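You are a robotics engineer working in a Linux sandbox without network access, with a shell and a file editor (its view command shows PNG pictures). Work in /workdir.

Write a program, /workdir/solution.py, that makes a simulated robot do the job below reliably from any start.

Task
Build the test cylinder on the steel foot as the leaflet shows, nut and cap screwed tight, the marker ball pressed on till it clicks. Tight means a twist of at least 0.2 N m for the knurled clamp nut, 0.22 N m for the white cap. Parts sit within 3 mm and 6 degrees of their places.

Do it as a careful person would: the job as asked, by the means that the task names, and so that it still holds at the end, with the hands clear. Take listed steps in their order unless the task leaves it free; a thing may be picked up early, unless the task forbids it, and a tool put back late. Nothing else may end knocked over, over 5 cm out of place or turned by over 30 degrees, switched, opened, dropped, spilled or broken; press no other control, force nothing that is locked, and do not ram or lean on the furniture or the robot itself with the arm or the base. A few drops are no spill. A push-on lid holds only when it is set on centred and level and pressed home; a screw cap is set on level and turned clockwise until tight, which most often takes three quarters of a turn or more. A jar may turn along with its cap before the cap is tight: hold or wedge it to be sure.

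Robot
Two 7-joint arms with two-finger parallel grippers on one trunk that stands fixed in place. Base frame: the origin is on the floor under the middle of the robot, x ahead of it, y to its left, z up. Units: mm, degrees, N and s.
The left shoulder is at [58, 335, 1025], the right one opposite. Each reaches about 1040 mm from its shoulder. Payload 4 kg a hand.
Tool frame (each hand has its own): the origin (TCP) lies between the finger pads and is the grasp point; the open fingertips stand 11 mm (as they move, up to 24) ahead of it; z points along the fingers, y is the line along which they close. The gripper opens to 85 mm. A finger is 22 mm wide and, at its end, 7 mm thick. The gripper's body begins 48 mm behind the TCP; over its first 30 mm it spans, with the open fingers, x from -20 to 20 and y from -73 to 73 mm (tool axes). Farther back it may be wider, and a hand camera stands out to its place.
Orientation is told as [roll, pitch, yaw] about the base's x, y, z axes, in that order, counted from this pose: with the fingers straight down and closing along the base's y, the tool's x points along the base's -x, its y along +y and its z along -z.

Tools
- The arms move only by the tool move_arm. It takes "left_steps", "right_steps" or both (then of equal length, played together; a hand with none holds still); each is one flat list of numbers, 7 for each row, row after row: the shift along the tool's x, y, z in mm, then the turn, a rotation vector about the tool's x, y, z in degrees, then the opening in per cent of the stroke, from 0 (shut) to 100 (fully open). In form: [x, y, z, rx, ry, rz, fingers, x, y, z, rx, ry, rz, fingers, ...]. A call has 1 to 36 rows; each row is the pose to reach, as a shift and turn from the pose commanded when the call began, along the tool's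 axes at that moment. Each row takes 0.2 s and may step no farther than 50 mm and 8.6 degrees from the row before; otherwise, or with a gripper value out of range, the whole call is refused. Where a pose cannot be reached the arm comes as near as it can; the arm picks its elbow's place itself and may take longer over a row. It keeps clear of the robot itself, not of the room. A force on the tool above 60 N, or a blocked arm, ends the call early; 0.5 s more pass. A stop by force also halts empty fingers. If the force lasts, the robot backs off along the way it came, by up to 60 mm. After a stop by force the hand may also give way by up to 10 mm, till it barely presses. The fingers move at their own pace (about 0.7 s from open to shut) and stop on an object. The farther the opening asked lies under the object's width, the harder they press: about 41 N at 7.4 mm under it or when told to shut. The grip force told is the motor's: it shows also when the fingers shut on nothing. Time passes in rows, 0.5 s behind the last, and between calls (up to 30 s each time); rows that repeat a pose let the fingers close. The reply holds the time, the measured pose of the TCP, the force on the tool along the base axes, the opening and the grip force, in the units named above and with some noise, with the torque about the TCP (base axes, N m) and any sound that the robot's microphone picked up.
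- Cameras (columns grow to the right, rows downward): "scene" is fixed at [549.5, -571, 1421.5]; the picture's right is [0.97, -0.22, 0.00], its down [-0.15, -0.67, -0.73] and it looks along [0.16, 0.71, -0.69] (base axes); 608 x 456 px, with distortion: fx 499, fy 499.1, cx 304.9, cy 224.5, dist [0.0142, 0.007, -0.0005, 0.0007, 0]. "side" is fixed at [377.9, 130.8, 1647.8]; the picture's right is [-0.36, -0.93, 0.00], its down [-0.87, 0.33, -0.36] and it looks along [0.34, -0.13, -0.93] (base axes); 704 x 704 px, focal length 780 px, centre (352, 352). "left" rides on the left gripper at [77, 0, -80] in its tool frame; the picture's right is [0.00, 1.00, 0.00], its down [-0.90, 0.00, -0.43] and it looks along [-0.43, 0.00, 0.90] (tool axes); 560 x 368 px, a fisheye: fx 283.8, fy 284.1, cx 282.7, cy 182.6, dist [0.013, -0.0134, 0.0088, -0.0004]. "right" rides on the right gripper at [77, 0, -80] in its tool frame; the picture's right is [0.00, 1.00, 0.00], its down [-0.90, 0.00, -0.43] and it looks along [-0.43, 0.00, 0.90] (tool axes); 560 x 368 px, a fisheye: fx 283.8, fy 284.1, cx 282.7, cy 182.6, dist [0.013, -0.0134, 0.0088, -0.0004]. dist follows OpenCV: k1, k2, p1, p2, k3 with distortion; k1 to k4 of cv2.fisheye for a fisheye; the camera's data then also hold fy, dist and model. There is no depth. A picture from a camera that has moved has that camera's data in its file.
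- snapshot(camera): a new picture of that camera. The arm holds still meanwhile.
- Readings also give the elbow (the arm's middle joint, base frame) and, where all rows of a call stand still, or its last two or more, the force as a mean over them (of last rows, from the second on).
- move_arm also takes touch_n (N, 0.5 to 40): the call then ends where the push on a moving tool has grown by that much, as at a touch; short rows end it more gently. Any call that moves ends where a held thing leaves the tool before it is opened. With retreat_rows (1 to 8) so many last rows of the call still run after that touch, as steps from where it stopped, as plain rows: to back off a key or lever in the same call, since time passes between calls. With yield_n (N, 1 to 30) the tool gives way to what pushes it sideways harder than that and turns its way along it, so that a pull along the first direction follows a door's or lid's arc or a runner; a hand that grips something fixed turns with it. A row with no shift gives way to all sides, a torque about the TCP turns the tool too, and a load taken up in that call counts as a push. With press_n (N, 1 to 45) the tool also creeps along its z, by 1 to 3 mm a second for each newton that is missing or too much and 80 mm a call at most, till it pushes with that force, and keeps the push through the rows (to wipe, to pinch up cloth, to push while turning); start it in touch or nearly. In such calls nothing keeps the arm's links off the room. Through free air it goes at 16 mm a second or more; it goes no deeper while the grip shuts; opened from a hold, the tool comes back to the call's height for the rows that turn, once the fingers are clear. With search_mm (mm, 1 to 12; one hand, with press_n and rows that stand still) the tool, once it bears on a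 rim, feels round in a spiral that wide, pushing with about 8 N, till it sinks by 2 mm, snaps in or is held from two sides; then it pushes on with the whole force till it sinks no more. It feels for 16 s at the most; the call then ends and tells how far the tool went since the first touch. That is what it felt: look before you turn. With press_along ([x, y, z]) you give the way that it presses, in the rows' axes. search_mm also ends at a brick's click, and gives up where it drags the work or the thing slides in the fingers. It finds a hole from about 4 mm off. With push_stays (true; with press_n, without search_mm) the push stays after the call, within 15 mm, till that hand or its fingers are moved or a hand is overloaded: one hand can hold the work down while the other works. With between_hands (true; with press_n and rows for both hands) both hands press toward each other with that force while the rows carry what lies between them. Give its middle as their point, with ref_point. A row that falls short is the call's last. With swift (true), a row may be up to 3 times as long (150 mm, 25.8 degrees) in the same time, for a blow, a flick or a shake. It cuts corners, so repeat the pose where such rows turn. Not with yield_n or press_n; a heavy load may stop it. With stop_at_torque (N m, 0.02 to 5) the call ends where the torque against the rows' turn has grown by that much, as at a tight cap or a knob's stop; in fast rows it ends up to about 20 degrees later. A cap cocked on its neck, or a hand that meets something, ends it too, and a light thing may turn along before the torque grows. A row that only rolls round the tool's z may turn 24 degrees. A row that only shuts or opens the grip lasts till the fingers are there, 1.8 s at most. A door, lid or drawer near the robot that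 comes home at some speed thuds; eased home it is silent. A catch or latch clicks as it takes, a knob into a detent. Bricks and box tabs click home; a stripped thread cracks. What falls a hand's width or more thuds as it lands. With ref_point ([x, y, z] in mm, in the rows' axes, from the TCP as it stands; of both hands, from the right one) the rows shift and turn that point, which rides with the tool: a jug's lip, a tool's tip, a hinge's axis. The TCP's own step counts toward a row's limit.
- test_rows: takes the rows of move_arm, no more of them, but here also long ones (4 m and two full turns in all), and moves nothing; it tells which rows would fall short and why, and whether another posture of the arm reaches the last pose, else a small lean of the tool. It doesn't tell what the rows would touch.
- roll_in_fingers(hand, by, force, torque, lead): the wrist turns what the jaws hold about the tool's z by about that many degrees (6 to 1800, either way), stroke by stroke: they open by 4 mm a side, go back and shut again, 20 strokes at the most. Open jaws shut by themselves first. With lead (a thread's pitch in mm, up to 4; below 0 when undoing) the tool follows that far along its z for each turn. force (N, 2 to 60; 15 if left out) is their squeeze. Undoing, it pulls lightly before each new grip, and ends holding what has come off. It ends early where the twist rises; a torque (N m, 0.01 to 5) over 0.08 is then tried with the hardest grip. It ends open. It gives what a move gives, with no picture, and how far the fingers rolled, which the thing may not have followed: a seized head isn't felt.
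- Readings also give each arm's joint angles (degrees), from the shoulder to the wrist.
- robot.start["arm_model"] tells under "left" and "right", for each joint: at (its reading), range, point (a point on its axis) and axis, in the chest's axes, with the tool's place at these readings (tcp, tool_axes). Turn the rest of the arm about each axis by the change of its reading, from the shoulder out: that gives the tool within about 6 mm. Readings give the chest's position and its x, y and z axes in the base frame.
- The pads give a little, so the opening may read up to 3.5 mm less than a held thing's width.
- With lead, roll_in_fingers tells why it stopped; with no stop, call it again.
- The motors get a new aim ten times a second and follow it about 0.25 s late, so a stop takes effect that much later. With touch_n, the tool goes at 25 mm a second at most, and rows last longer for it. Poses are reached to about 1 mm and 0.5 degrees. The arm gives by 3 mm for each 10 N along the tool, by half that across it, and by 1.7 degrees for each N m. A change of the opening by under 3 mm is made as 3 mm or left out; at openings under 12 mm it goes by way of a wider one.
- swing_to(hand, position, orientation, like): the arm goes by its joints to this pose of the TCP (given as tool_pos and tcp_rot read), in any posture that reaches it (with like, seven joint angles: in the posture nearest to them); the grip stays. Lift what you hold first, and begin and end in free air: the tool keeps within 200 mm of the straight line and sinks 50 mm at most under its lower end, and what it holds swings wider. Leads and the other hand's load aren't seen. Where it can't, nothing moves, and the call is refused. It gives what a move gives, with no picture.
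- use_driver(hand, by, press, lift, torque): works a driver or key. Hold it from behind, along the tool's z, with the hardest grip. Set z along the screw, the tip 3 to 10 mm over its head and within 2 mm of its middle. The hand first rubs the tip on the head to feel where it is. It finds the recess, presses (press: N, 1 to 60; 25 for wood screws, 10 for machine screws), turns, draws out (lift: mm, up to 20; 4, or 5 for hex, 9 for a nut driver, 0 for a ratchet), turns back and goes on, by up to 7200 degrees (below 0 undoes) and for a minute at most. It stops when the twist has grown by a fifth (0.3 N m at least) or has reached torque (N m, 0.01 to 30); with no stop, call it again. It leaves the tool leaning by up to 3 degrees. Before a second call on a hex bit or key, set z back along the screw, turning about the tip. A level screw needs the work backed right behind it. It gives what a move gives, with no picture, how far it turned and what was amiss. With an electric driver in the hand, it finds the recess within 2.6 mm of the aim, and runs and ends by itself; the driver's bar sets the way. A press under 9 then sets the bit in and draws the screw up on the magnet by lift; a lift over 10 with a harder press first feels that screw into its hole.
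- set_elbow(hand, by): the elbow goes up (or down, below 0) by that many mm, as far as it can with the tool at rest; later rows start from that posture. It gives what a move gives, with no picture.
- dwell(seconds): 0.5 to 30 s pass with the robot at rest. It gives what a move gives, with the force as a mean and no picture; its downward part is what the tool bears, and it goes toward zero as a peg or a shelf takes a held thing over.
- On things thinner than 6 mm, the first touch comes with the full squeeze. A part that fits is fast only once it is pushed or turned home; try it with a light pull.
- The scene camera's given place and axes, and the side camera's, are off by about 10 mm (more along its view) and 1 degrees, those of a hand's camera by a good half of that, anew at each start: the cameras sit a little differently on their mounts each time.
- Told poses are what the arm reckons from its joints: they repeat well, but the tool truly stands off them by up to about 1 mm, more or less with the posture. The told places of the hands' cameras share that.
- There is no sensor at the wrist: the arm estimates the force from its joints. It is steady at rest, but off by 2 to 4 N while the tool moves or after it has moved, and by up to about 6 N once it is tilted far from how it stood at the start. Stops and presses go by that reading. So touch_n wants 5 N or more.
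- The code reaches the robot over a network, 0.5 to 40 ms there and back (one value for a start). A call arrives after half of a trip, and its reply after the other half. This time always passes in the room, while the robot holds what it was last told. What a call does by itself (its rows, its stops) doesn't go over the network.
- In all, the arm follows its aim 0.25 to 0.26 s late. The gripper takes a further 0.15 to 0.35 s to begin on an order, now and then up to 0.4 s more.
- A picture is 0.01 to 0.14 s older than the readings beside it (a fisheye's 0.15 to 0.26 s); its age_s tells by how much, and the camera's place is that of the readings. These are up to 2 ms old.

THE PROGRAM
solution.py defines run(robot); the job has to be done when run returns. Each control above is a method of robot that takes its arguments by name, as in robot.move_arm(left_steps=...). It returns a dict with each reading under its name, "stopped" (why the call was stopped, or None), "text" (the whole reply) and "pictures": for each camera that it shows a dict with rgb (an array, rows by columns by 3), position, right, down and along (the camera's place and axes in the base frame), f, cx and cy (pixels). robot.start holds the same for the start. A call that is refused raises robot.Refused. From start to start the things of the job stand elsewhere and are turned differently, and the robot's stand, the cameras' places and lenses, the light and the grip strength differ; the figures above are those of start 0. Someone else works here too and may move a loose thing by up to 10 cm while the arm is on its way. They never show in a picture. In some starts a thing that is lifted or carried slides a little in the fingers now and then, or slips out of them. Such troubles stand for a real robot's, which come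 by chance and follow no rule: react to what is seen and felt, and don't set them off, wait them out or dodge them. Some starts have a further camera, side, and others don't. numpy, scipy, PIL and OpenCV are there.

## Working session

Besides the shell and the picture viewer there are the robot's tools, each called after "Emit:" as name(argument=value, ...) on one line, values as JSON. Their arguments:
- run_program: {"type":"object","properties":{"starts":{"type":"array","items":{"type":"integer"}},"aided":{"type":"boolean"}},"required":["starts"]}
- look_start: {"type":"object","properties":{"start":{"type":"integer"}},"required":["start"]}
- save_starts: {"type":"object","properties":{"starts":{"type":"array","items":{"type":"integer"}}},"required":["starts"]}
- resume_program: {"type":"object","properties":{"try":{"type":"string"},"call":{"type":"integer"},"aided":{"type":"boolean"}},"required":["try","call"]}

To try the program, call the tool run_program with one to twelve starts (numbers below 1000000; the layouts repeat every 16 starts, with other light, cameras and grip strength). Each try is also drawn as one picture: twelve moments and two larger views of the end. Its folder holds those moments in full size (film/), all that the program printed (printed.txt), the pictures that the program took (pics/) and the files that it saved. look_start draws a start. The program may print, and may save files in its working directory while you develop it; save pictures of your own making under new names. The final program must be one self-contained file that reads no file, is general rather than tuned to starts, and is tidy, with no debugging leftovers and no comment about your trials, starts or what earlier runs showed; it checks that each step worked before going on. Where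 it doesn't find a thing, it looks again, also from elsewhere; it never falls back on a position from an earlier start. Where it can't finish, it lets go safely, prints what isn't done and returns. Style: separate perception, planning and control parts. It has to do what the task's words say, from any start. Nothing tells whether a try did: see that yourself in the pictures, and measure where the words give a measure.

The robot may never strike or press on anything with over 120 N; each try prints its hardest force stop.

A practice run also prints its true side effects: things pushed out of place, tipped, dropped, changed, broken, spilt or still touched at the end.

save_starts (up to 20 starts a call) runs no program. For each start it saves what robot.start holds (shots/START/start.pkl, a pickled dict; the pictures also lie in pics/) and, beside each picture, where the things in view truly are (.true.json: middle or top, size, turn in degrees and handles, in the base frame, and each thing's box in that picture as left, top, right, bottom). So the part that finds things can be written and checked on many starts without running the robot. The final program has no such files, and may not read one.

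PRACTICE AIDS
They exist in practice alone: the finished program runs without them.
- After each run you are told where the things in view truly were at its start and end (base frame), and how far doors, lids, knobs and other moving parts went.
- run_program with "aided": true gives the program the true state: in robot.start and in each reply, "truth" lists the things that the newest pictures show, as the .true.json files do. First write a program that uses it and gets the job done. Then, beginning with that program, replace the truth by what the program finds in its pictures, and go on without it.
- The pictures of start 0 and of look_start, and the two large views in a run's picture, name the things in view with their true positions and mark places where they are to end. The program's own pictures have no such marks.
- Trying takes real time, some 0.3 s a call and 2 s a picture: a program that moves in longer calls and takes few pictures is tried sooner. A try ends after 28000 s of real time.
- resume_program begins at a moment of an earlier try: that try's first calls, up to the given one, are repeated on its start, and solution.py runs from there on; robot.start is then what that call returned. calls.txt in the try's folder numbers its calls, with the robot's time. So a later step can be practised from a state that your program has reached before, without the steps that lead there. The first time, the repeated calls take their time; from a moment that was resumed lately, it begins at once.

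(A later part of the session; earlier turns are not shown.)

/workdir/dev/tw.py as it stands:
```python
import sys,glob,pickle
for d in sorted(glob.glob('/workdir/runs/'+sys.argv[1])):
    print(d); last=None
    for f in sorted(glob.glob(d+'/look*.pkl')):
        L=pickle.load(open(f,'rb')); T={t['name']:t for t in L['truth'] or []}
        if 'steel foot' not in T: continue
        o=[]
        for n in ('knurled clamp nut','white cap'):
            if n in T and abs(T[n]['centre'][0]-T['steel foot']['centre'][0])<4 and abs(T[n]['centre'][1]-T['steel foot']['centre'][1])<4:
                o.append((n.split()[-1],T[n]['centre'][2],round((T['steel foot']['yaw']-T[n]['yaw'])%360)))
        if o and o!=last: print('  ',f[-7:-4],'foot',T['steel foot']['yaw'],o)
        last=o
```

```bash
cd /workdir && python3 dev/tw.py '033*'; cat dev/lg.py | head -30; grep -n -i -E "slip|posture|swing" runs/033_start307/log.txt | head -40
```

```text
/workdir/runs/033_start307
   184 foot -153.0 [('nut', 907.0, 34)]
   190 foot -153.0 [('nut', 880.0, 35)]
   201 foot -153.0 [('nut', 880.0, 34)]
   265 foot -153.0 [('nut', 872.0, 94)]
   296 foot -153.0 [('nut', 872.0, 94), ('cap', 917.0, 168)]
   302 foot -153.0 [('nut', 872.0, 94), ('cap', 905.0, 168)]
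   351 foot -155.0 [('nut', 872.0, 94), ('cap', 902.0, 215)]
   369 foot -156.0 [('nut', 872.0, 94), ('cap', 902.0, 216)]
/workdir/runs/033_start323
   148 foot -153.0 [('nut', 909.0, 52)]
   154 foot -153.0 [('nut', 880.0, 52)]
   163 foot -153.0 [('nut', 880.0, 51)]
   211 foot -153.0 [('nut', 872.0, 83)]
   242 foot -153.0 [('nut', 872.0, 83), ('cap', 916.0, 168)]
   248 foot -153.0 [('nut', 872.0, 83), ('cap', 905.0, 168)]
   257 foot -153.0 [('nut', 872.0, 84), ('cap', 905.0, 168)]
   297 foot -154.0 [('nut', 872.0, 83), ('cap', 902.0, 207)]
/workdir/runs/033_start324
   161 foot -35.0 [('nut', 908.0, 337)]
   167 foot -35.0 [('nut', 880.0, 336)]
   177 foot -35.0 [('nut', 880.0, 337)]
   241 foot -34.0 [('nut', 872.0, 21)]
   293 foot -34.0 [('nut', 872.0, 21), ('cap', 917.0, 97)]
   299 foot -34.0 [('nut', 872.0, 21), ('cap', 905.0, 97)]
   348 foot -34.0 [('nut', 872.0, 20), ('cap', 902.0, 135)]
   374 foot -34.0 [('nut', 872.0, 20), ('cap', 902.0, 134)]
/workdir/runs/033_start328
   152 foot 174.0 [('nut', 908.0, 62)]
   158 foot 174.0 [('nut', 880.0, 63)]
   215 foot 175.0 [('nut', 872.0, 93)]
   247 foot 175.0 [('nut', 872.0, 93), ('cap', 917.0, 175)]
   253 foot 175.0 [('nut', 872.0, 93), ('cap', 905.0, 175)]
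   302 foot 175.0 [('nut', 872.0, 93), ('cap', 902.0, 235)]
/workdir/runs/033_start329
   142 foot 56.0 [('nut', 908.0, 216)]
   148 foot 56.0 [('nut', 880.0, 217)]
   206 foot 57.0 [('nut', 872.0, 245)]
   238 foot 57.0 [('nut', 872.0, 245), ('cap', 917.0, 19)]
   244 foot 57.0 [('nut', 872.0, 244), ('cap', 905.0, 19)]
   253 foot 57.0 [('nut', 872.0, 245), ('cap', 905.0, 19)]
   293 foot 58.0 [('nut', 872.0, 245), ('cap', 902.0, 55)]
/workdir/runs/033_start330
   177 foot -57.0 [('nut', 909.0, 333)]
   183 foot -57.0 [('nut', 880.0, 333)]
   256 foot -57.0 [('nut', 872.0, 8)]
   287 foot -57.0 [('nut', 872.0, 8), ('cap', 917.0, 175)]
   293 foot -57.0 [('nut', 872.0, 8), ('cap', 905.0, 175)]
   342 foot -66.0 [('nut', 872.0, 8), ('cap', 902.0, 218)]
/workdir/runs/033_start332
   159 foot -94.0 [('nut', 908.0, 213)]
   165 foot -94.0 [('nut', 880.0, 215)]
   227 foot -92.0 [('nut', 872.0, 245)]
   258 foot -92.0 [('nut', 872.0, 245), ('cap', 917.0, 277)]
   264 foot -92.0 [('nut', 872.0, 245), ('cap', 905.0, 277)]
   313 foot -91.0 [('nut', 872.0, 245), ('cap', 902.0, 322)]
/workdir/runs/033_start334
   145 foot 114.0 [('nut', 908.0, 167)]
   151 foot 114.0 [('nut', 880.0, 167)]
   209 foot 113.0 [('nut', 872.0, 195)]
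   257 foot 113.0 [('nut', 872.0, 195), ('cap', 917.0, 164)]
   263 foot 114.0 [('nut', 872.0, 196), ('cap', 905.0, 165)]
   273 foot 114.0 [('nut', 872.0, 195), ('cap', 905.0, 165)]
   313 foot 112.0 [('nut', 872.0, 195), ('cap', 902.0, 210)]
"""lg.py run_dir from to [fields]   compact log view. fields letters: d(rows) p r F T w g q"""
import sys,re,glob
d=glob.glob(f'/workdir/runs/{sys.argv[1]}')[0]; a,b=int(sys.argv[2]),int(sys.argv[3]); keep=sys.argv[4] if len(sys.argv)>4 else 'pFw'
n=0
for l in open(d+'/log.txt'):
    m=re.match(r'  #(\d+)',l)
    if m: n=int(m[1])
    if not a<=n<=b: continue
    if 'snapshot' in l: print(f'#{n}s',end=''); continue
    l=re.sub(r'"(left|right) joints allow[^"]*",? ?','',l).replace('[]','').rstrip()
    if m:
        if 'd' not in keep: l=re.sub(r' n\d+ \[[^\]]*\]','',l)
        for k in 'prFTq':
            if k not in keep: l=re.sub(rf' {k}\[[^\]]*\]','',l)
        for k in 'wg':
            if k not in keep: l=re.sub(rf' {k}-?[\d.]+','',l)
        l=re.sub(r'STOP<stopped in (row \d+).*as was asked.*?>',r'TOUCH \1',l).replace("{'touch_n': ",'{')
        l=re.sub(r'; the commanded pose[^>]*','',l)
    print(re.sub(r'\[ +','[',re.sub(' +',' ',l.strip()))[:330])
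64:  #40 t=69.3 swing_to{'hand': 'left', 'position': [462.0255985104818, 616.7185241436038, 999.65], 'orientation': [0.11995121501696153, 9.939855654708497, -145.05986392475785], 'like': [-34.9909250467499, 40, 0, 90, 0, 20, 0]} | l n0 [] p[462.3,616.5,999.5] r[0.4,10.0,-145.2] F[-0.7,0.3,-0.7] T[0.03,-0.1,-0.01] w54.5 g0.1 q[-36  20   0  91   0  59   1] 
217:<pick TROUBLE the part slipped from the right hand
219:<mount TROUBLE the part slipped from the right hand
243:<carry TROUBLE the part slipped from the right hand
244:<line_up TROUBLE the part slipped from the right hand
246:<mount TROUBLE the part slipped from the right hand
270:<carry TROUBLE the part slipped from the right hand
271:<line_up TROUBLE the part slipped from the right hand
273:<mount TROUBLE the part slipped from the right hand
352:  #192 t=288.9 swing_to{'hand': 'right', 'position': [460.16511451048177, -615.5228521436038, 1001.47], 'orientation': [-0.06003071993720331, 10.029927805352568, 145.06003071993723], 'like': [-34.953612629883644, 40, 0, 90, 0, 20, 0]} | r n0 [] p[461.0,-615.3,1001.9] r[0.1,10.1,145.3] F[0.1,0.7,-1.6] T[-0.04,0.03,-0.13] w50.8 g0.1 q[-36  20   0  91   0  59   1] 
```

```bash
cd /workdir && cat src/g_job.py
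```

```text
# ---------- the job ----------

# The hands' poses for the first look round, for the left hand: x, y, height over the table, heading, tilt.
SURVEY = ((660, 240, 220, 0, 10), (610, 320, 200, -10, 45), (640, 130, 200, -30, 45), (720, 170, 240, 0, 45))
# Sideways shifts to try where a part catches on an edge, as seen from the hand: how far, and which way.
NUDGES = [(0.5, 180)] + [(radius, way) for radius in (1.2, 2.2) for way in (180, 120, 240, 0, 60, 300)]
# How hard the ball may be pushed, by how deep it has gone: gently till the stud is in its socket.
BALL_PUSH = (4.0, 6.0, 13.0, 15.0), (17.0, 32.0, 32.0, 0.0)
STROKE = 275.0      # the wrist's longest stroke


class Builder:
    def __init__(self, robot):
        self.rig, self.world = Rig(robot), World()
        self.reaches = [arm.reach for arm in self.rig.arms.values()]
        self.arm = None         # the arm at work; the other one waits at its station
        self.hold = None        # the carried part's pose in the tool frame
        self.holder = None      # the arm that holds the foot
        self.done = []

    def build(self):
        self.survey()
        for part in self.world.parts[1:]:
            self.persist(part)
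            self.done.append(part)

    def persist(self, part):
        """Does a part's step; after a trouble it lets go and takes the step up again."""
        for _ in range(8):
            try:
                self.let_go()
                if part not in self.world.built:
                    self.mount(part)
                if part.kind.thread:
                    self.tighten(part)
                return
            except (Trouble, self.rig.robot.Refused) as trouble:
                print(f"{part.kind.name}: {trouble}")
        raise Trouble(f"the {part.kind.name} can't be fitted")

    # ----- getting about -----

    def use(self, arm):
        """Makes this the arm at work, after the other one has left the table."""
        if self.arm is not arm and self.arm is not None:
            self.park(self.arm)
        self.arm = arm
        return arm

    def park(self, arm):
        self.travel(arm, arm.reach.station(), settle=0)
        if arm.is_twisted(100):
            arm.unwind(arm.aim)

    def go(self, arm, goal, settle=0):
        """Takes the hand, clear of all things, to a pose in free air."""
        points = self.outline_of(arm, arm.opening)
        arm.follow(plan_way(Obstacles(self.world), arm.reach, points, arm.aim, goal, arm.swing_toward(goal)), settle)

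    def change_posture(self, arm, goal):
        """Takes the arm up and swings it into the posture that suits a goal."""
        with suppress(FellShort):
            self.go(arm, arm.reach.aloft(arm.aim.place))
        if arm.pose.place[2] > self.world.table + 330:
            arm.unwind(arm.reach.high_over(goal))

    def travel(self, arm, goal, opening=None, settle=1, twist=160):
        """Goes to a pose; by way of a fresh posture if the arm falls short or arrives twisted."""
        arm.opening = opening or arm.opening
        with suppress(FellShort):
            self.go(arm, goal, settle)
            if arm.is_at(goal) and not arm.is_twisted(twist):
                return
        self.change_posture(arm, goal)
        self.go(arm, goal, settle)

    def carry(self, goal):
        """Takes the carried part to a pose, low over the table for as long as that is clear."""
        arm, points = self.arm, self.outline_of(self.arm)
        corner = low_corner(Obstacles(self.world), arm.reach, points, arm.aim, goal, arm.swing_toward(goal))
        if corner:
            self.travel(arm, corner, settle=0)
        self.travel(arm, goal, settle=2)

    def outline_of(self, arm, opening=0):
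        """Points on a hand and on what it carries, in the tool frame."""
        points = hand_points(round(max(arm.read("width"), opening)))
        carried = self.world.carried
        return np.vstack([points, bounding_points(carried.kind.shape, self.hold)]) if carried else points

    def observe(self, arm):
        """Takes a picture and updates what is known, including how a carried part sits in the fingers."""
        view = arm.look()
        if self.world.carried:
            self.hold = hold_in(view, self.world.carried.kind, self.hold) or self.hold
        self.world.observe(view, self.in_hand(arm))
        return view

    def in_hand(self, arm):
        return [(self.world.carried.kind.shape, arm.pose.times(self.hold))] if self.world.carried else []

    # ----- finding -----

    def survey(self):
        """Both hands look round; the pictures give the parts, the table and the cameras' mounts."""
        arms, views = list(self.rig.arms.values()), []

        def look_from(poses):
            self.rig.move_both(dict(zip(arms, poses)))
            views.extend(arm.look() for arm in arms)

        def mirrored(arm, x, y, height, heading, tilt):
            sign = SIDES[arm.side]
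            return Pose(np.array([x, sign * y, NOMINAL_TABLE + height]), lean(sign * heading, tilt))

        def turned_in(arm, share):
            heading = facing(arm.aim.axes) + share * arm.swing_toward(mirrored(arm, *SURVEY[0]))
            return mirrored(arm, 600, 240, 220, SIDES[arm.side] * heading, 0)

        for share in (0.0, 0.5):
            look_from([turned_in(arm, share) for arm in arms])
        for pose in SURVEY:
            look_from([mirrored(arm, *pose) for arm in arms])
        self.rig.move_both({arm: arm.reach.station() for arm in arms})
        for side, mount in self.world.survey(views).items():
            self.rig.arms[side].mount = mount
        self.map_table(views)
        for part in self.world.lost():
            views += self.search(part)
            self.map_table(views)

    def map_table(self, views):
        found = [part for part in self.world.parts if part.pose is not None]
        self.world.map = TableMap(views, self.world.table, found)

    def search(self, part):
        """Looks from place after place till a lost part is found. Returns the views that it took."""
        views, part.sought = [], part.pose is None
        for place in search_places(self.world, part.place):
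            if part.pose is not None:
                break
            arms = [self.arm] if self.world.carried else self.rig.arms.values()
            looks = [(arm, *plan_look(self.world, arm.reach, place)) for arm in arms]
            choice = best_of((worth + 15 * (arm is self.arm), (arm, tool)) for arm, worth, tool in looks)
            if choice:
                arm = self.use(choice[0])
                self.travel(arm, choice[1], None if self.world.carried else FULL_OPENING)
                views.append(self.observe(arm))
        return views

    def locate(self, part):
        self.search(part)
        if part.pose is None:
            part.fell = True
            raise Trouble(f"the {part.kind.name} is nowhere to be seen")

    # ----- picking -----

    def grasp_on(self, part):
        return plan_grasp(self.world, self.reaches, part, self.arm and self.arm.side)

    def make_room(self, plan, crowded):
        """Sets aside the loose part without which `plan` finds a way to the crowded part, or else pushes."""
        world, hindering = self.world, []
        for part in world.loose():
            if part.pose is not None and part is not crowded and np.linalg.norm(part.place - crowded.place) < 250:
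                with part.supposed_at(None):
                    hindering += [part] if plan() else []
        movable = next(filter(self.grasp_on, hindering), None)
        if movable:
            self.pick(movable)
            self.set_down(movable.place + 100 * unit(movable.place - crowded.place))
        elif not any(self.push(part, plan) for part in [crowded] + hindering if part is not world.foot):
            crowded.pose = None
            raise Trouble(f"no hand can get at the {crowded.kind.name}")

    def push(self, part, purpose):
        """Pushes a part aside with the shut fingers. Returns False if there is no way to."""
        plan = plan_push(self.world, self.reaches, part, purpose)
        if plan:
            side, start, end = plan
            arm = self.use(self.rig.arms[side])
            self.travel(arm, start.shifted(HOVER * UP), 70.0)
            if self.is_as_known(arm, part, 6.0):
                arm.grip(0.0)
                arm.straight(start.shifted(55 * UP), 25.0)
                if not arm.feel_down(start, 8.0):
                    arm.straight(end, 5.0, touch=10.0)
                    arm.straight(arm.aim.shifted(8 * unit(start.place - end.place)))
                arm.rise(HOVER)
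                part.pose, part.fell = None, True
        return bool(plan)

    def is_as_known(self, arm, part, within):
        """Looks, and tells whether the part is still where it was and all else is accounted for."""
        before, lost = part.pose, set(self.world.lost())
        if self.observe(arm) is not part.seen_in:
            part.pose = None
            return False
        return (lost >= set(self.world.lost()) and np.linalg.norm(part.pose.place - before.place) < within
                and angle_between(part.pose.axes[:, 2], before.axes[:, 2]) < 15)

    def approach(self, part):
        """Brings a hand down to just over its grasp on a part, looking as it goes. Returns that grasp."""
        is_stance_sure = not part.fell
        for _ in range(8):
            self.locate(part)
            self.locate(self.world.foot)
            for other in self.world.lost():
                if not other.sought:
                    self.search(other)
            if part.pose is None:
                continue
            grasp = self.grasp_on(part)
            if grasp is None:
                self.make_room(lambda: self.grasp_on(part), part)
                continue
            arm = self.use(self.rig.arms[grasp.side])
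            self.travel(arm, part.pose.times(grasp.grip).shifted(HOVER * UP), grasp.opening)
            if not is_stance_sure:
                part.pose, is_stance_sure = None, True
                self.observe(arm)
                continue
            if not self.is_as_known(arm, part, 8.0):
                continue
            tool = part.pose.times(grasp.grip)
            if Obstacles(self.world, but=part).gap(tool.to_base(hand_points(grasp.opening))) < 1:
                continue
            arm.straight(tool.shifted(36 * UP), 25.0, settle=1)
            if self.is_as_known(arm, part, 5.0):
                return grasp
            arm.rise(HOVER - 36)
        raise Trouble("it doesn't stay where it was seen")

    def pick(self, part):
        grasp = self.approach(part)
        arm, tool = self.arm, part.pose.times(grasp.grip)
        if arm.feel_down(tool, 8.0):
            short = arm.pose.place[2] - tool.place[2]
            arm.rise(1.5 if short < 4 else HOVER - short)
            if short >= 4:
                raise Trouble("the fingers met something on their way down")
        arm.grip(0.0)
        if not -3.5 < arm.read("width") - part.kind.width < 1.5:
            arm.grip(grasp.opening)
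            arm.rise(HOVER)
            raise Trouble("the fingers didn't shut on it")
        pose = tool.times(grasp.hold)
        hold = arm.pose.inverse().times(pose)
        self.hold = hold.shifted(-middle(part.kind, hold) * (0, 1, 0))
        arm.held_width, self.world.carried, part.pose = part.kind.width, part, None
        on_assembly = np.linalg.norm(pose.place[:2] - self.world.foot.place[:2]) < 10
        arm.rise(self.world.top() + 20 - pose.place[2] if on_assembly else 60.0)
        return grasp

    def release(self):
        """Opens the fingers on a part that stands on something."""
        part, arm = self.world.carried, self.arm
        pose = arm.pose.times(self.hold)
        arm.grip(part.kind.width + 16)
        self.world.carried = None
        return pose

    def set_down(self, near):
        """Lays the carried part on a bare spot of the table."""
        part, arm = self.world.carried, self.arm
        tool = plan_set_down(self.world, self.reaches, arm.reach, self.hold, near)
        if tool is None:
            raise Trouble("there is no room to set it down")
        self.travel(arm, tool.shifted(45 * UP))
        arm.feel_down(tool.shifted(-14 * UP))
        part.set(settled(part.kind, self.release(), self.world.table))
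        part.fell = True
        arm.rise(HOVER)

    # ----- setting on -----

    def mount(self, part):
        """Fetches a part and sets it on the assembly."""
        world = self.world
        try:
            for _ in range(3):
                if self.pick(part).delivers:
                    break
                self.set_down(world.foot.place)
            else:
                raise Trouble("no arm can bring it to the foot")
            heading = self.line_up(part)
            if part.kind is BALL:
                self.press(heading)
            else:
                self.lower(part, heading)
            self.release()
        except Slipped:
            if self.note_fall() is not part or np.linalg.norm(part.place[:2] - world.foot.place[:2]) > 15:
                raise
            self.arm.grip(part.kind.width + 16)
        self.clear_assembly(self.arm)
        self.inspect(part, part.rest)

    def note_fall(self):
        """Records that the carried part has fallen from where the hand is, and returns that part."""
        part, self.world.carried = self.world.carried, None
        part.place, part.fell = middle(part.kind, self.arm.pose.times(self.hold)), True
        return part

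    def line_up(self, part):
        """Brings the carried part onto the assembly's axis, just over its top. Returns the hand's heading."""
        world, arm, above = self.world, self.arm, self.world.assembly().height
        for tries in range(5):
            self.locate(world.foot)
            worth, heading = plan_delivery(world, arm.reach, part, self.hold)
            if not np.isfinite(worth):
                raise Trouble("the hand can't get to the foot with it")
            planned = self.hold.axes[:, 2]
            self.carry(viewpoint(world, heading, part.kind, self.hold))
            if self.is_as_known(arm, world.foot, 10.0) and angle_between(planned, self.hold.axes[:, 2]) < 10:
                arm.straight(carrying(self.hold, world.on_foot(above + 20).place, heading), 25.0)
                if tries > 1 or not arm.is_twisted(160):
                    break
                self.change_posture(arm, arm.aim)
        else:
            raise Trouble("the foot doesn't stay where it was seen")
        arm.straight(carrying(self.hold, world.on_foot(above + 8).place, heading), 6.0, settle=1)
        view = arm.look()
        self.hold = hold_in(view, part.kind, self.hold) or self.hold
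        if part.kind is SLEEVE:
            world.sight_past(view, self.in_hand(arm))
        return heading

    def lower(self, part, heading):
        """Lowers the carried part till it is home. Where it catches, it lifts and tries a little to the side.

        A ring that has tilted in the fingers binds on the smooth rod; from there it slides home once it is let go.
        """
        arm, home = self.arm, self.world.on_foot(part.rest).place
        for tries, nudge in enumerate(radius * level(heading + way) for radius, way in NUDGES):
            height = arm.aim.times(self.hold).place[2] - home[2]
            arm.straight(carrying(self.hold, home + nudge + height * UP, heading))
            if not arm.feel_down(carrying(self.hold, home + nudge - 15 * UP, heading)):
                raise Trouble("it met nothing where it should have come to rest")
            short = arm.pose.times(self.hold).place[2] - home[2]
            binds = tries > 0 and part.kind is not SLEEVE and part.rest + short < SHANK - 5
            if binds or short < (2.5 if part.kind is CAP else 5.0):
                return
            arm.rise(5.0)
        raise Trouble("it doesn't go on")

    def press(self, heading):
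        """Presses the ball on till it clicks. Where it bears on the stud's top, it tries a little to the side."""
        arm, stud = self.arm, self.world.on_foot(self.world.assembly().height).place
        for radius, way in NUDGES[:1] + NUDGES[-6:]:
            start = carrying(self.hold, stud + UP + radius * level(heading + way), heading)
            arm.straight(start, 4.0, settle=1)
            if arm.bear_down(*BALL_PUSH):
                return
            depth = start.place[2] - arm.pose.place[2]
            if depth > 12:
                raise Trouble("it slid off the stud")
            arm.rise(depth + 1)
        raise Trouble("it doesn't click")

    def clear_assembly(self, arm):
        """Raises a hand till it and its load are over the assembly's top."""
        top = self.world.top() if self.world.carried else max(self.world.top(), self.world.table + 175)
        by = top + 12 - arm.pose.to_base(self.outline_of(arm))[:, 2].min()
        if by > 0:
            arm.rise(by)

    def inspect(self, part, height):
        """Looks at the assembly, if need be from more sides, and raises unless the part sits on it at this height."""
        world, arm, pose, tried = self.world, self.arm, None, []
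        world.built[part] = height
        for _ in range(3):
            self.locate(world.foot)
            tool = plan_inspection(world, self.use(arm).reach, facing(arm.aim.axes), tried)
            if tool:
                tried.append(facing(tool.axes))
                self.travel(arm, tool, max(arm.opening, 50.0))
                view = self.observe(arm)
                pose = (world.foot.pose and world.find_on_foot(view, part)) or pose
                if pose and abs(pose.place[2] - world.table - height) < 4:
                    return
        if pose and height < part.rest:
            world.built[part] = min(pose.place[2] - world.table, part.rest)
            raise Trouble("it isn't screwed home")
        del world.built[part]
        part.pose, part.place, part.fell = pose, world.foot.place, pose is None
        raise Trouble("it sits too high" if pose else "it isn't on the assembly")

    # ----- screwing -----

    def tighten(self, part):
        """Screws the nut or the cap down with one hand while the other holds the foot."""
        world = self.world
        self.locate(world.foot)
        turner = max(self.rig.arms.values(), key=lambda arm: arm.reach.margin(screwing_pose(world, part, arm.reach)))
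        self.hold_foot(self.rig.other(turner))
        self.arm = turner
        self.straddle(part)
        self.screw(part)
        self.let_go()
        self.inspect(part, part.seat)

    def hold_foot(self, arm):
        world = self.world
        for _ in range(4):
            self.locate(world.foot)
            tool = plan_holding(world, arm.reach)
            if tool is None:
                self.make_room(lambda: plan_holding(world, arm.reach), world.foot)
                continue
            grip, back = world.foot.pose.inverse().times(tool), -level(facing(tool.axes))
            above = tool.shifted((world.assembly().height + 20) * UP + 36 * back)
            self.travel(self.use(arm), above, HOLDER_OPENING, twist=120)
            if self.is_as_known(arm, world.foot, 8.0):
                break
        else:
            raise Trouble("the foot doesn't stay where it was seen")
        tool = world.foot.pose.times(grip)
        self.holder = arm
        arm.straight(tool.shifted(120 * UP + 16 * back), 25.0)
        arm.straight(tool.shifted(40 * UP + 16 * back), 20.0)
        arm.straight(tool.shifted(30 * UP), 10.0)
        if arm.feel_down(tool, 8.0):
            if arm.pose.place[2] - tool.place[2] > 5:
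                raise Trouble("the fingers met something on their way down")
            arm.rise(1.5)
        arm.grip(0.0)
        if abs(arm.read("width") - FOOT.width) > 3:
            raise Trouble("the hand didn't get hold of the foot")

    def straddle(self, part):
        """Brings the open fingers down on either side of the nut or the cap."""
        world, arm = self.world, self.arm
        tool = screwing_pose(world, part, arm.reach)
        above = tool.shifted(50 * UP)
        if arm.reach.margin(above) < 5:
            above = Pose(above.place, lean(facing(tool.axes), 8))
        self.travel(arm, above, max(part.kind.width + 16, 55.0), settle=2)
        if not self.is_as_known(arm, world.foot, 6.0):
            raise Trouble("the foot isn't where it was")
        tool = screwing_pose(world, part, arm.reach)
        arm.opening = part.kind.width + 10
        arm.straight(tool.shifted(20 * UP), 10.0)
        if arm.feel_down(tool, 8.0) and arm.pose.place[2] - tool.place[2] > 3:
            raise Trouble("the fingers met something on their way down")

    def screw(self, part):
        """Runs it down the thread in long strokes, turns till the wrist feels the twist, and then a little more."""
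        arm, thread = self.arm, part.kind.thread
        self.stroke(part, 360 * (self.world.built[part] - part.seat) / thread.pitch - 60, 24.0)
        if not any(arm.twist(thread.twist, thread.pitch) for _ in range(3)):
            self.stroke(part, thread.overrun[0], 8.0)
            if not arm.twist(thread.twist, thread.pitch):
                raise Trouble("it doesn't get tight")
        self.world.built[part] = part.seat
        self.stroke(part, np.interp(self.holder.read("gripper_force"), (25, 40), thread.overrun), 8.0)
        arm.roll(-arm.winding)

    def stroke(self, part, total, step):
        """Turns the part by this angle, in as many strokes as that takes."""
        arm, built = self.arm, self.world.built
        count = int(np.ceil(total / STROKE))
        for _ in range(count):
            arm.roll(-total / count / 2 - arm.winding)
            arm.grip(0.0)
            if abs(arm.read("width") - part.kind.width) > 3:
                raise Trouble("it isn't between the fingers")
            sink = min(part.kind.thread.pitch * total / count / 360, built[part] - part.seat)
            arm.roll(total / count, sink, step)
            built[part] -= sink
            arm.grip(part.kind.width + 9)

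    # ----- ending -----

    def let_go(self):
        """Leaves both hands empty and over the work, and all things standing safely."""
        if self.holder:
            if self.arm is not self.holder:
                self.arm.grip(min(self.arm.read("width") + 9, FULL_OPENING))
                self.clear_assembly(self.arm)
            arm = self.use(self.holder)
            arm.grip(HOLDER_OPENING)
            self.holder = None
            arm.straight(arm.aim.shifted(30 * UP - 16 * level(facing(arm.aim.axes))), 15.0)
            self.clear_assembly(arm)
        elif self.world.carried:
            try:
                if self.arm.held_width is None:
                    raise Slipped
                self.clear_assembly(self.arm)
                self.set_down(self.world.carried.place)
            except Slipped:
                self.note_fall()

    def finish(self):
        """Lets go and takes the hands clear. Returns whether that worked."""
        for _ in range(3):
            with suppress(Trouble, self.rig.robot.Refused):
                self.let_go()
                if self.arm:
                    self.park(self.arm)
                return True
        return False


def run(robot):
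    builder = Builder(robot)
    try:
        builder.build()
    except (Trouble, robot.Refused) as trouble:
        print(f"Stopped: {trouble}")
    if not builder.finish():
        print("The hands couldn't be taken clear.")
    left = [part.kind.name for part in builder.world.parts[1:] if part not in builder.done]
    print("Not done: " + ", ".join(left) if left else "The test cylinder is built.")
```

View /workdir/runs/033_start307/film.png

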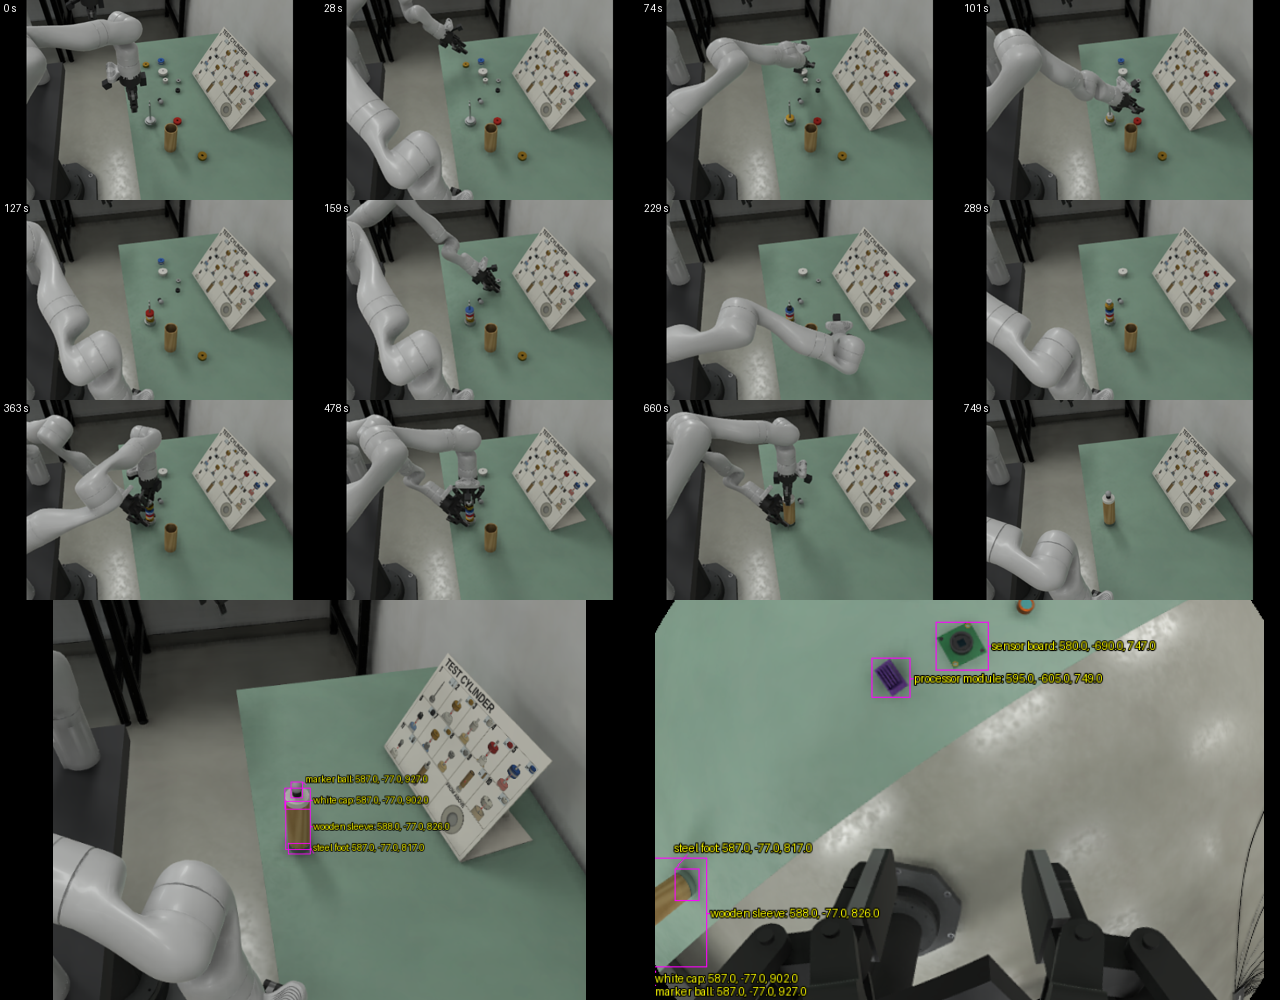

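```bash
cd /workdir && sed -n 205,300p runs/033_start307/log.txt | cut -c1-260
```

```text
>park left
  #116 t=178.7  | l n15 [-273.4 -467.8 -368.1   34.3  -30.1  -65.7   58.8] p[460.8,616.4,1000.0] r[0.5,9.9,-144.7] F[-1.8,-1.4,-1.4] T[0.15,-0.36,-0.07] w49.6 g0.0 q[-17  21  26  92 -12  60  12] ["left joints allow a turn about the tool's z of: [180.0, -230.0]
  #117 t=182.8  | r n12 [  38.3 -431.   143.    21.4   33.1  -41.    65.9] p[759.1,-299.1,866.4] r[0.5,45.1,-169.3] F[-0.5,-1.2,-0.4] T[0.07,-0.2,0.04] w54.5 g0.1 q[  14   45   23   99 -112   22  112] ["right joints allow a turn about the tool's z of: [360.0, 
  #118 snapshot right
    observe 0.0s brass:[ 772.2 -302.1  747.3] err[ 0.2 -0.1  0.3] MOVED
  #119 t=184.1  | r n4 [-42.9   5.3  48.4   0.1  -0.    0.   65.9] p[764.1,-304.4,800.9] r[-0.2,45.0,-169.3] F[0.0,1.1,-2.2] T[-0.15,-0.22,0.08] w54.5 g0.0 q[  15   54   28   99 -124   30  121] ["right joints allow a turn about the tool's z of: [360.0, -150.0]
  #120 snapshot right
    observe 0.0s brass:[ 771.2 -302.1  747.3] err[-0.8 -0.1  0.3]
  #121 t=186.3 {'touch_n': 8.0} | r n8 [-26.   -0.4  24.6  -0.1   0.    0.   65.9] p[763.2,-303.7,765.2] r[-0.3,45.0,-169.8] F[-0.6,1.6,-1.4] T[0.04,-0.13,0.12] w54.5 g0.1 q[  16   58   29   99 -131   33  125] ["right joints allow a turn about the tool's z of:
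  #122 t=188.0  | r n1 [0. 0. 0. 0. 0. 0. 0.] p[763.2,-303.8,765.5] r[-0.4,45.0,-169.9] F[-0.9,1.6,-1.5] T[0.06,-0.17,0.12] w38.0 g24.7 q[  16   58   29   99 -131   33  125] ["right joints allow a turn about the tool's z of: [360.0, -140.0]"]
  #123 t=189.2  | r n2 [ 42.4  -0.1 -42.4   0.    0.    0.    0. ] p[762.9,-303.1,825.4] r[-0.2,44.8,-169.7] F[-1.0,1.2,-1.0] T[0.07,-0.36,-0.2] w27.5 g0.1 q[  14   50   26   99 -120   27  118] STOP<stopped in row 2 (right hand): the held thing left the tool; 
  #124 t=190.3  | r n3 [0. 0. 0. 0. 0. 0. 0.] p[763.0,-303.1,825.2] r[-0.2,44.9,-169.8] F[-1.1,1.2,-1.1] T[0.06,-0.37,-0.19] w0.0 g19.9 q[  14   50   26   99 -120   27  118] ["right joints allow a turn about the tool's z of: [360.0, -150.0]"]
<pick TROUBLE the part slipped from the right hand
>note_fall
<mount TROUBLE the part slipped from the right hand
>let_go
>mount brass weight
>pick brass weight
>approach brass weight
  #125 t=193.2  | r n6 [  68.9   -8.5 -142.1   -4.3  -24.8    6.5  100. ] p[711.3,-304.3,974.8] r[0.2,20.0,-177.1] F[0.2,-0.5,-2.0] T[0.05,-0.07,0.14] w85.3 g0.1 q[ 29  43  54  74 -44  62  29] ["right joints allow a turn about the tool's z of: [210.0, -210.0]"
  #126 snapshot right
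    observe 0.4s brass:[ 774.8 -349.1  747.3] err[ 0.8 -0.1  0.3] MOVED wooden:[ 652.  -229.3  807.8] err[ 0.  -0.3 -0.2] MOVED
  #127 t=196.4  | r n6 [ 12.5  47.  120.8  -2.   25.    3.3  65.9] p[765.9,-349.3,865.7] r[0.0,44.8,179.0] F[-0.4,1.5,-1.3] T[-0.13,-0.11,-0.18] w56.0 g0.1 q[  16   46   28   98 -114   18  104] ["right joints allow a turn about the tool's z of: [350.0, -170.0]
  #128 snapshot right
    observe 0.2s brass:[ 773.3 -348.4  747.3] err[-0.7  0.6  0.3] MOVED
  #129 t=197.7  | r n2 [-0.9 -0.8 -0.8  0.   0.1 -0.  65.9] p[765.0,-348.0,865.7] r[0.0,44.8,179.0] F[0.5,0.8,-2.3] T[0.0,-0.2,-0.12] w56.0 g0.0 q[  16   46   28   98 -114   18  104] ["right joints allow a turn about the tool's z of: [350.0, -170.0]"]
  #130 snapshot right
    observe 0.0s brass:[ 773.3 -349.1  747.3] err[-0.7 -0.1  0.3]
  #131 t=199.1  | r n4 [-45.2   0.7  45.3  -0.    0.1   0.   65.9] p[764.9,-348.7,801.6] r[0.1,45.0,179.1] F[-0.4,-0.4,-1.6] T[0.15,-0.2,0.08] w56.0 g0.1 q[  20   56   36  100 -130   27  112] ["right joints allow a turn about the tool's z of: [350.0, -150.0]"]
  #132 snapshot right
    observe 0.0s brass:[ 772.9 -349.   747.3] err[-1.1  0.   0.3]
  #133 t=201.2 {'touch_n': 8.0} | r n8 [-25.7  -0.   25.2  -0.   -0.    0.   65.9] p[765.2,-348.9,765.3] r[0.1,45.0,179.2] F[0.1,0.9,-1.1] T[-0.1,-0.11,-0.06] w56.0 g0.1 q[  21   61   37   99 -136   31  116] ["right joints allow a turn about the tool's z of: [
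  #134 t=202.8  | r n1 [0. 0. 0. 0. 0. 0. 0.] p[765.0,-349.0,765.7] r[0.1,45.0,178.7] F[0.0,0.0,-0.6] T[-0.02,-0.06,-0.04] w37.7 g25.4 q[  21   61   37   99 -136   30  116] ["right joints allow a turn about the tool's z of: [350.0, -140.0]"]
  #135 t=203.8  | r n2 [ 42.4   0.  -42.4   0.    0.    0.    0. ] p[764.0,-348.8,825.6] r[0.1,44.9,178.7] F[0.2,1.6,-4.9] T[-0.12,-0.31,-0.18] w37.7 g25.1 q[  19   52   33  100 -126   24  111] ["right joints allow a turn about the tool's z of: [350.0, -160.0]
>line_up brass weight
>carry 
  #136 t=204.9  | r n11 [ -65.6 -160.8 -225.6   19.2    0.   -19.1    0. ] p[764.6,-349.7,911.0] r[-0.5,45.2,178.2] F[1.6,0.3,-1.0] T[-0.05,0.11,0.02] w26.4 g1.2 q[ 10  40  18  97 -96  11  90] STOP<stopped in row 3 (right hand): the held thing left the tool; t
  #137 t=206.1  | r n3 [0. 0. 0. 0. 0. 0. 0.] p[764.7,-349.4,911.1] r[-0.5,45.2,178.3] F[1.8,0.4,-0.8] T[-0.08,0.14,0.02] w0.0 g19.8 q[ 10  40  18  97 -96  11  89] ["right joints allow a turn about the tool's z of: [350.0, -90.0]"]
<carry TROUBLE the part slipped from the right hand
<line_up TROUBLE the part slipped from the right hand
>note_fall
<mount TROUBLE the part slipped from the right hand
>let_go
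>mount brass weight
>pick brass weight
>approach brass weight
  #138 t=208.6  | r n6 [  8.6  -0.5 -81.8  -0.1 -25.2  -0.4 100. ] p[712.7,-348.7,974.7] r[0.1,20.1,178.9] F[0.8,0.5,-2.5] T[-0.04,0.01,0.01] w85.3 g0.1 q[ 23  42  47  73 -39  59  26] ["right joints allow a turn about the tool's z of: [210.0, -210.0]"]
  #139 snapshot right
    observe 0.2s brass:[ 767.6 -305.9  747.3] err[0.6 0.1 0.3] MOVED
  #140 t=211.7  | r n6 [  5.8 -42.1 118.3   6.   24.9  -9.3  65.9] p[759.2,-307.2,866.1] r[-0.2,45.0,-170.3] F[-0.3,0.0,-1.3] T[-0.03,-0.08,-0.01] w56.3 g0.0 q[-22  48 -32  98 -59 -12  81] ["right joints allow a turn about the tool's z of: [350.0, -340.0]"]
  #141 snapshot right
    observe 0.1s brass:[ 767.4 -307.1  747.3] err[ 0.4 -1.1  0.3] MOVED
  #142 t=213.0  | r n2 [-0.4  1.2 -0.  -0.1 -0.   0.  65.9] p[758.9,-308.1,865.5] r[-0.2,45.0,-170.4] F[-0.1,0.3,-1.1] T[-0.05,-0.05,-0.01] w56.3 g0.0 q[-22  48 -32  98 -58 -12  81] ["right joints allow a turn about the tool's z of: [350.0, -340.0]"]
  #143 snapshot right
    observe 0.0s brass:[ 767.2 -306.6  747.3] err[ 0.2 -0.6  0.3]
  #144 t=214.4  | r n4 [-45.3  -0.4  45.2  -0.   -0.   -0.   65.9] p[759.0,-307.7,801.8] r[-0.2,45.0,-170.3] F[-0.6,-0.1,-1.3] T[0.01,-0.26,0.01] w56.3 g0.0 q[-26  59 -41  98 -46 -22  76] ["right joints allow a turn about the tool's z of: [330.0, -330.0]"]
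  #145 snapshot right
    observe 0.0s brass:[ 766.8 -306.6  747.3] err[-0.2 -0.6  0.3]
  #146 t=216.6 {'touch_n': 8.0} | r n8 [-25.8   0.   25.2  -0.   -0.   -0.   65.9] p[759.3,-308.3,765.0] r[-0.2,45.0,-170.4] F[0.5,1.4,-1.7] T[-0.13,-0.19,-0.05] w56.3 g0.1 q[-27  65 -42  98 -39 -26  74] ["right joints allow a turn about the tool's z of: [330.
  #147 t=218.2  | r n1 [0. 0. 0. 0. 0. 0. 0.] p[759.3,-307.8,765.1] r[0.3,44.8,-170.1] F[0.9,0.9,-1.7] T[-0.01,-0.23,-0.13] w37.7 g24.8 q[-27  65 -42  98 -40 -26  74] ["right joints allow a turn about the tool's z of: [330.0, -320.0]"]
  #148 t=219.2  | r n2 [ 42.4  -0.  -42.4   0.    0.    0.    0. ] p[758.2,-307.3,825.3] r[0.3,44.8,-170.1] F[-0.9,-1.8,-3.1] T[0.22,-0.19,0.12] w37.1 g24.0 q[-25  55 -38  98 -50 -19  78] ["right joints allow a turn about the tool's z of: [340.0, -340.0]"]
>line_up brass weight
>carry 
  #149 t=221.4  | r n11 [ -42.7 -155.3 -202.1   11.5    0.1  -11.5    0. ] p[666.8,-250.0,931.6] r[0.0,45.1,-162.7] F[-1.1,-1.0,-1.3] T[0.2,-0.34,0.03] w0.0 g13.2 q[-25  35 -39 112 -60 -10  80] STOP<stopped in row 6 (right hand): the held thing left the tool; 
  #150 t=222.5  | r n3 [0. 0. 0. 0. 0. 0. 0.] p[666.9,-249.9,931.7] r[-0.1,45.0,-162.7] F[-0.8,-0.9,-1.8] T[0.2,-0.33,0.02] w0.0 g20.3 q[-25  35 -38 112 -60 -10  80] ["right joints allow a turn about the tool's z of: [320.0, -240.0]"]
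<carry TROUBLE the part slipped from the right hand
<line_up TROUBLE the part slipped from the right hand
>note_fall
<mount TROUBLE the part slipped from the right hand
>let_go
>mount brass weight
>pick brass weight
>approach brass weight
  #151 t=225.1  | r n6 [ -5.7  -9.7 -66.9  -5.  -25.    7.8 100. ] p[614.9,-255.2,975.4] r[0.1,20.1,-171.9] F[0.8,0.8,-2.2] T[0.01,-0.08,-0.05] w85.3 g0.1 q[ 39  29  48  94 -33  49  28] ["right joints allow a turn about the tool's z of: [230.0, -220.0]"]
  #152 snapshot right
    observe 0.2s steel:[589.3 -77.7 816.3] err[-0.7  1.3 -0.7] brass:[ 730.6 -269.5  747.3] err[-0.4  0.5  0.3] MOVED
  #153 t=228.7  | r n13 [ 66.1  37.7 140.5  39.3  21.5 -61.6  65.9] p[729.1,-277.2,865.3] r[0.1,44.9,-99.3] F[-0.4,-0.5,-1.6] T[0.42,-0.08,0.11] w56.0 g0.1 q[-16  62  -4  54 -43  74 111] ["right joints allow a turn about the tool's z of: [290.0, -100.0]"]
  #154 snapshot right
    observe 0.2s steel:[590.3 -78.8 816.3] err[ 0.3  0.2 -0.7] brass:[ 730.8 -270.2  747.3] err[-0.2 -0.2  0.3] MOVED
  #155 t=230.1  | r n2 [-0.5  0.4 -0.8 -0.   0.   0.1 65.9] p[729.5,-278.5,865.3] r[0.0,44.9,-99.4] F[0.0,-1.1,-1.3] T[0.43,0.04,0.09] w56.0 g0.1 q[-16  62  -4  54 -43  74 111] ["right joints allow a turn about the tool's z of: [290.0, -100.0]"]
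  #156 snapshot right
    observe 0.0s steel:[589.4 -77.9 816.3] err[-0.6  1.1 -0.7] brass:[ 730.8 -270.2  747.3] err[-0.2 -0.2  0.3]
  #157 t=231.5  | r n4 [-45.1   0.   45.3  -0.    0.    0.   65.9] p[728.8,-278.0,801.4] r[0.0,44.9,-99.4] F[0.7,-1.4,-2.4] T[0.51,0.04,0.21] w56.0 g0.1 q[-17  67  -5  55 -44  69 115] ["right joints allow a turn about the tool's z of: [300.0, -100.0]"]
  #158 snapshot right
    observe 0.0s steel:[589.5 -78.3 816.3] err[-0.5  0.7 -0.7] brass:[ 730.5 -270.4  747.3] err[-0.5 -0.4  0.3]
  #159 t=233.7 {'touch_n': 8.0} | r n8 [-25.6  -0.1  25.2  -0.    0.    0.   65.9] p[729.2,-277.9,766.1] r[0.1,44.9,-99.4] F[0.0,-0.6,-1.0] T[0.17,0.05,0.0] w56.0 g0.2 q[-16  71  -4  54 -45  68 118] ["right joints allow a turn about the tool's z of: [300.0, -1
  #160 t=235.5  | r n1 [0. 0. 0. 0. 0. 0. 0.] p[729.0,-278.1,765.7] r[0.1,44.9,-99.3] F[-0.5,-0.4,-0.9] T[0.15,0.07,-0.07] w37.1 g24.7 q[-16  71  -4  54 -45  68 118] ["right joints allow a turn about the tool's z of: [300.0, -100.0]"]
  #161 t=236.4  | r n2 [ 42.4   0.  -42.4   0.    0.    0.    0. ] p[729.3,-278.4,825.5] r[0.0,44.8,-99.4] F[-0.5,0.1,-3.6] T[0.27,0.04,-0.07] w37.1 g25.3 q[-16  65  -4  54 -44  71 114] ["right joints allow a turn about the tool's z of: [290.0, -100.0]"]
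>line_up brass weight
>carry 
  #162 t=240.2  | r n13 [ 125.8 -179.6  -34.3  -38.6    0.1   38.7    0. ] p[562.7,-185.7,939.5] r[-0.5,44.8,-154.5] F[1.4,1.0,-0.8] T[-0.15,0.09,-0.01] w37.1 g24.7 q[   6   19   -3  128 -132   15  146] ["right joints allow a turn about the tool's z of: [360.0
  #163 snapshot right
    hold_in d[0.  0.4 0. ] a0.0 [ 569.9 -182.6  921.1] err[-0.1 -0.6  0.1]
    observe 0.0s steel:[589.5 -78.1 816.3] err[-0.5  0.9 -0.7]
  #164 t=241.8  | r n5 [ 44.1 -85.4  45.1  -0.1  -0.   -0.1   0. ] p[581.9,-81.0,938.7] r[-0.1,45.1,-154.3] F[0.3,0.6,-1.4] T[-0.09,-0.06,0.04] w37.1 g24.9 q[  35   24   13  120 -146   10  144] ["right joints allow a turn about the tool's z of: [350.0, -90.0]"
  #165 t=242.9  | r n3 [-8.4  0.1  8.6 -0.  -0.1 -0.   0. ] p[582.5,-81.0,926.9] r[-0.2,45.1,-154.3] F[1.0,-0.8,-1.3] T[0.18,0.16,0.17] w37.1 g24.5 q[  37   26   16  120 -147   13  145] ["right joints allow a turn about the tool's z of: [350.0, -120.0]"]
```

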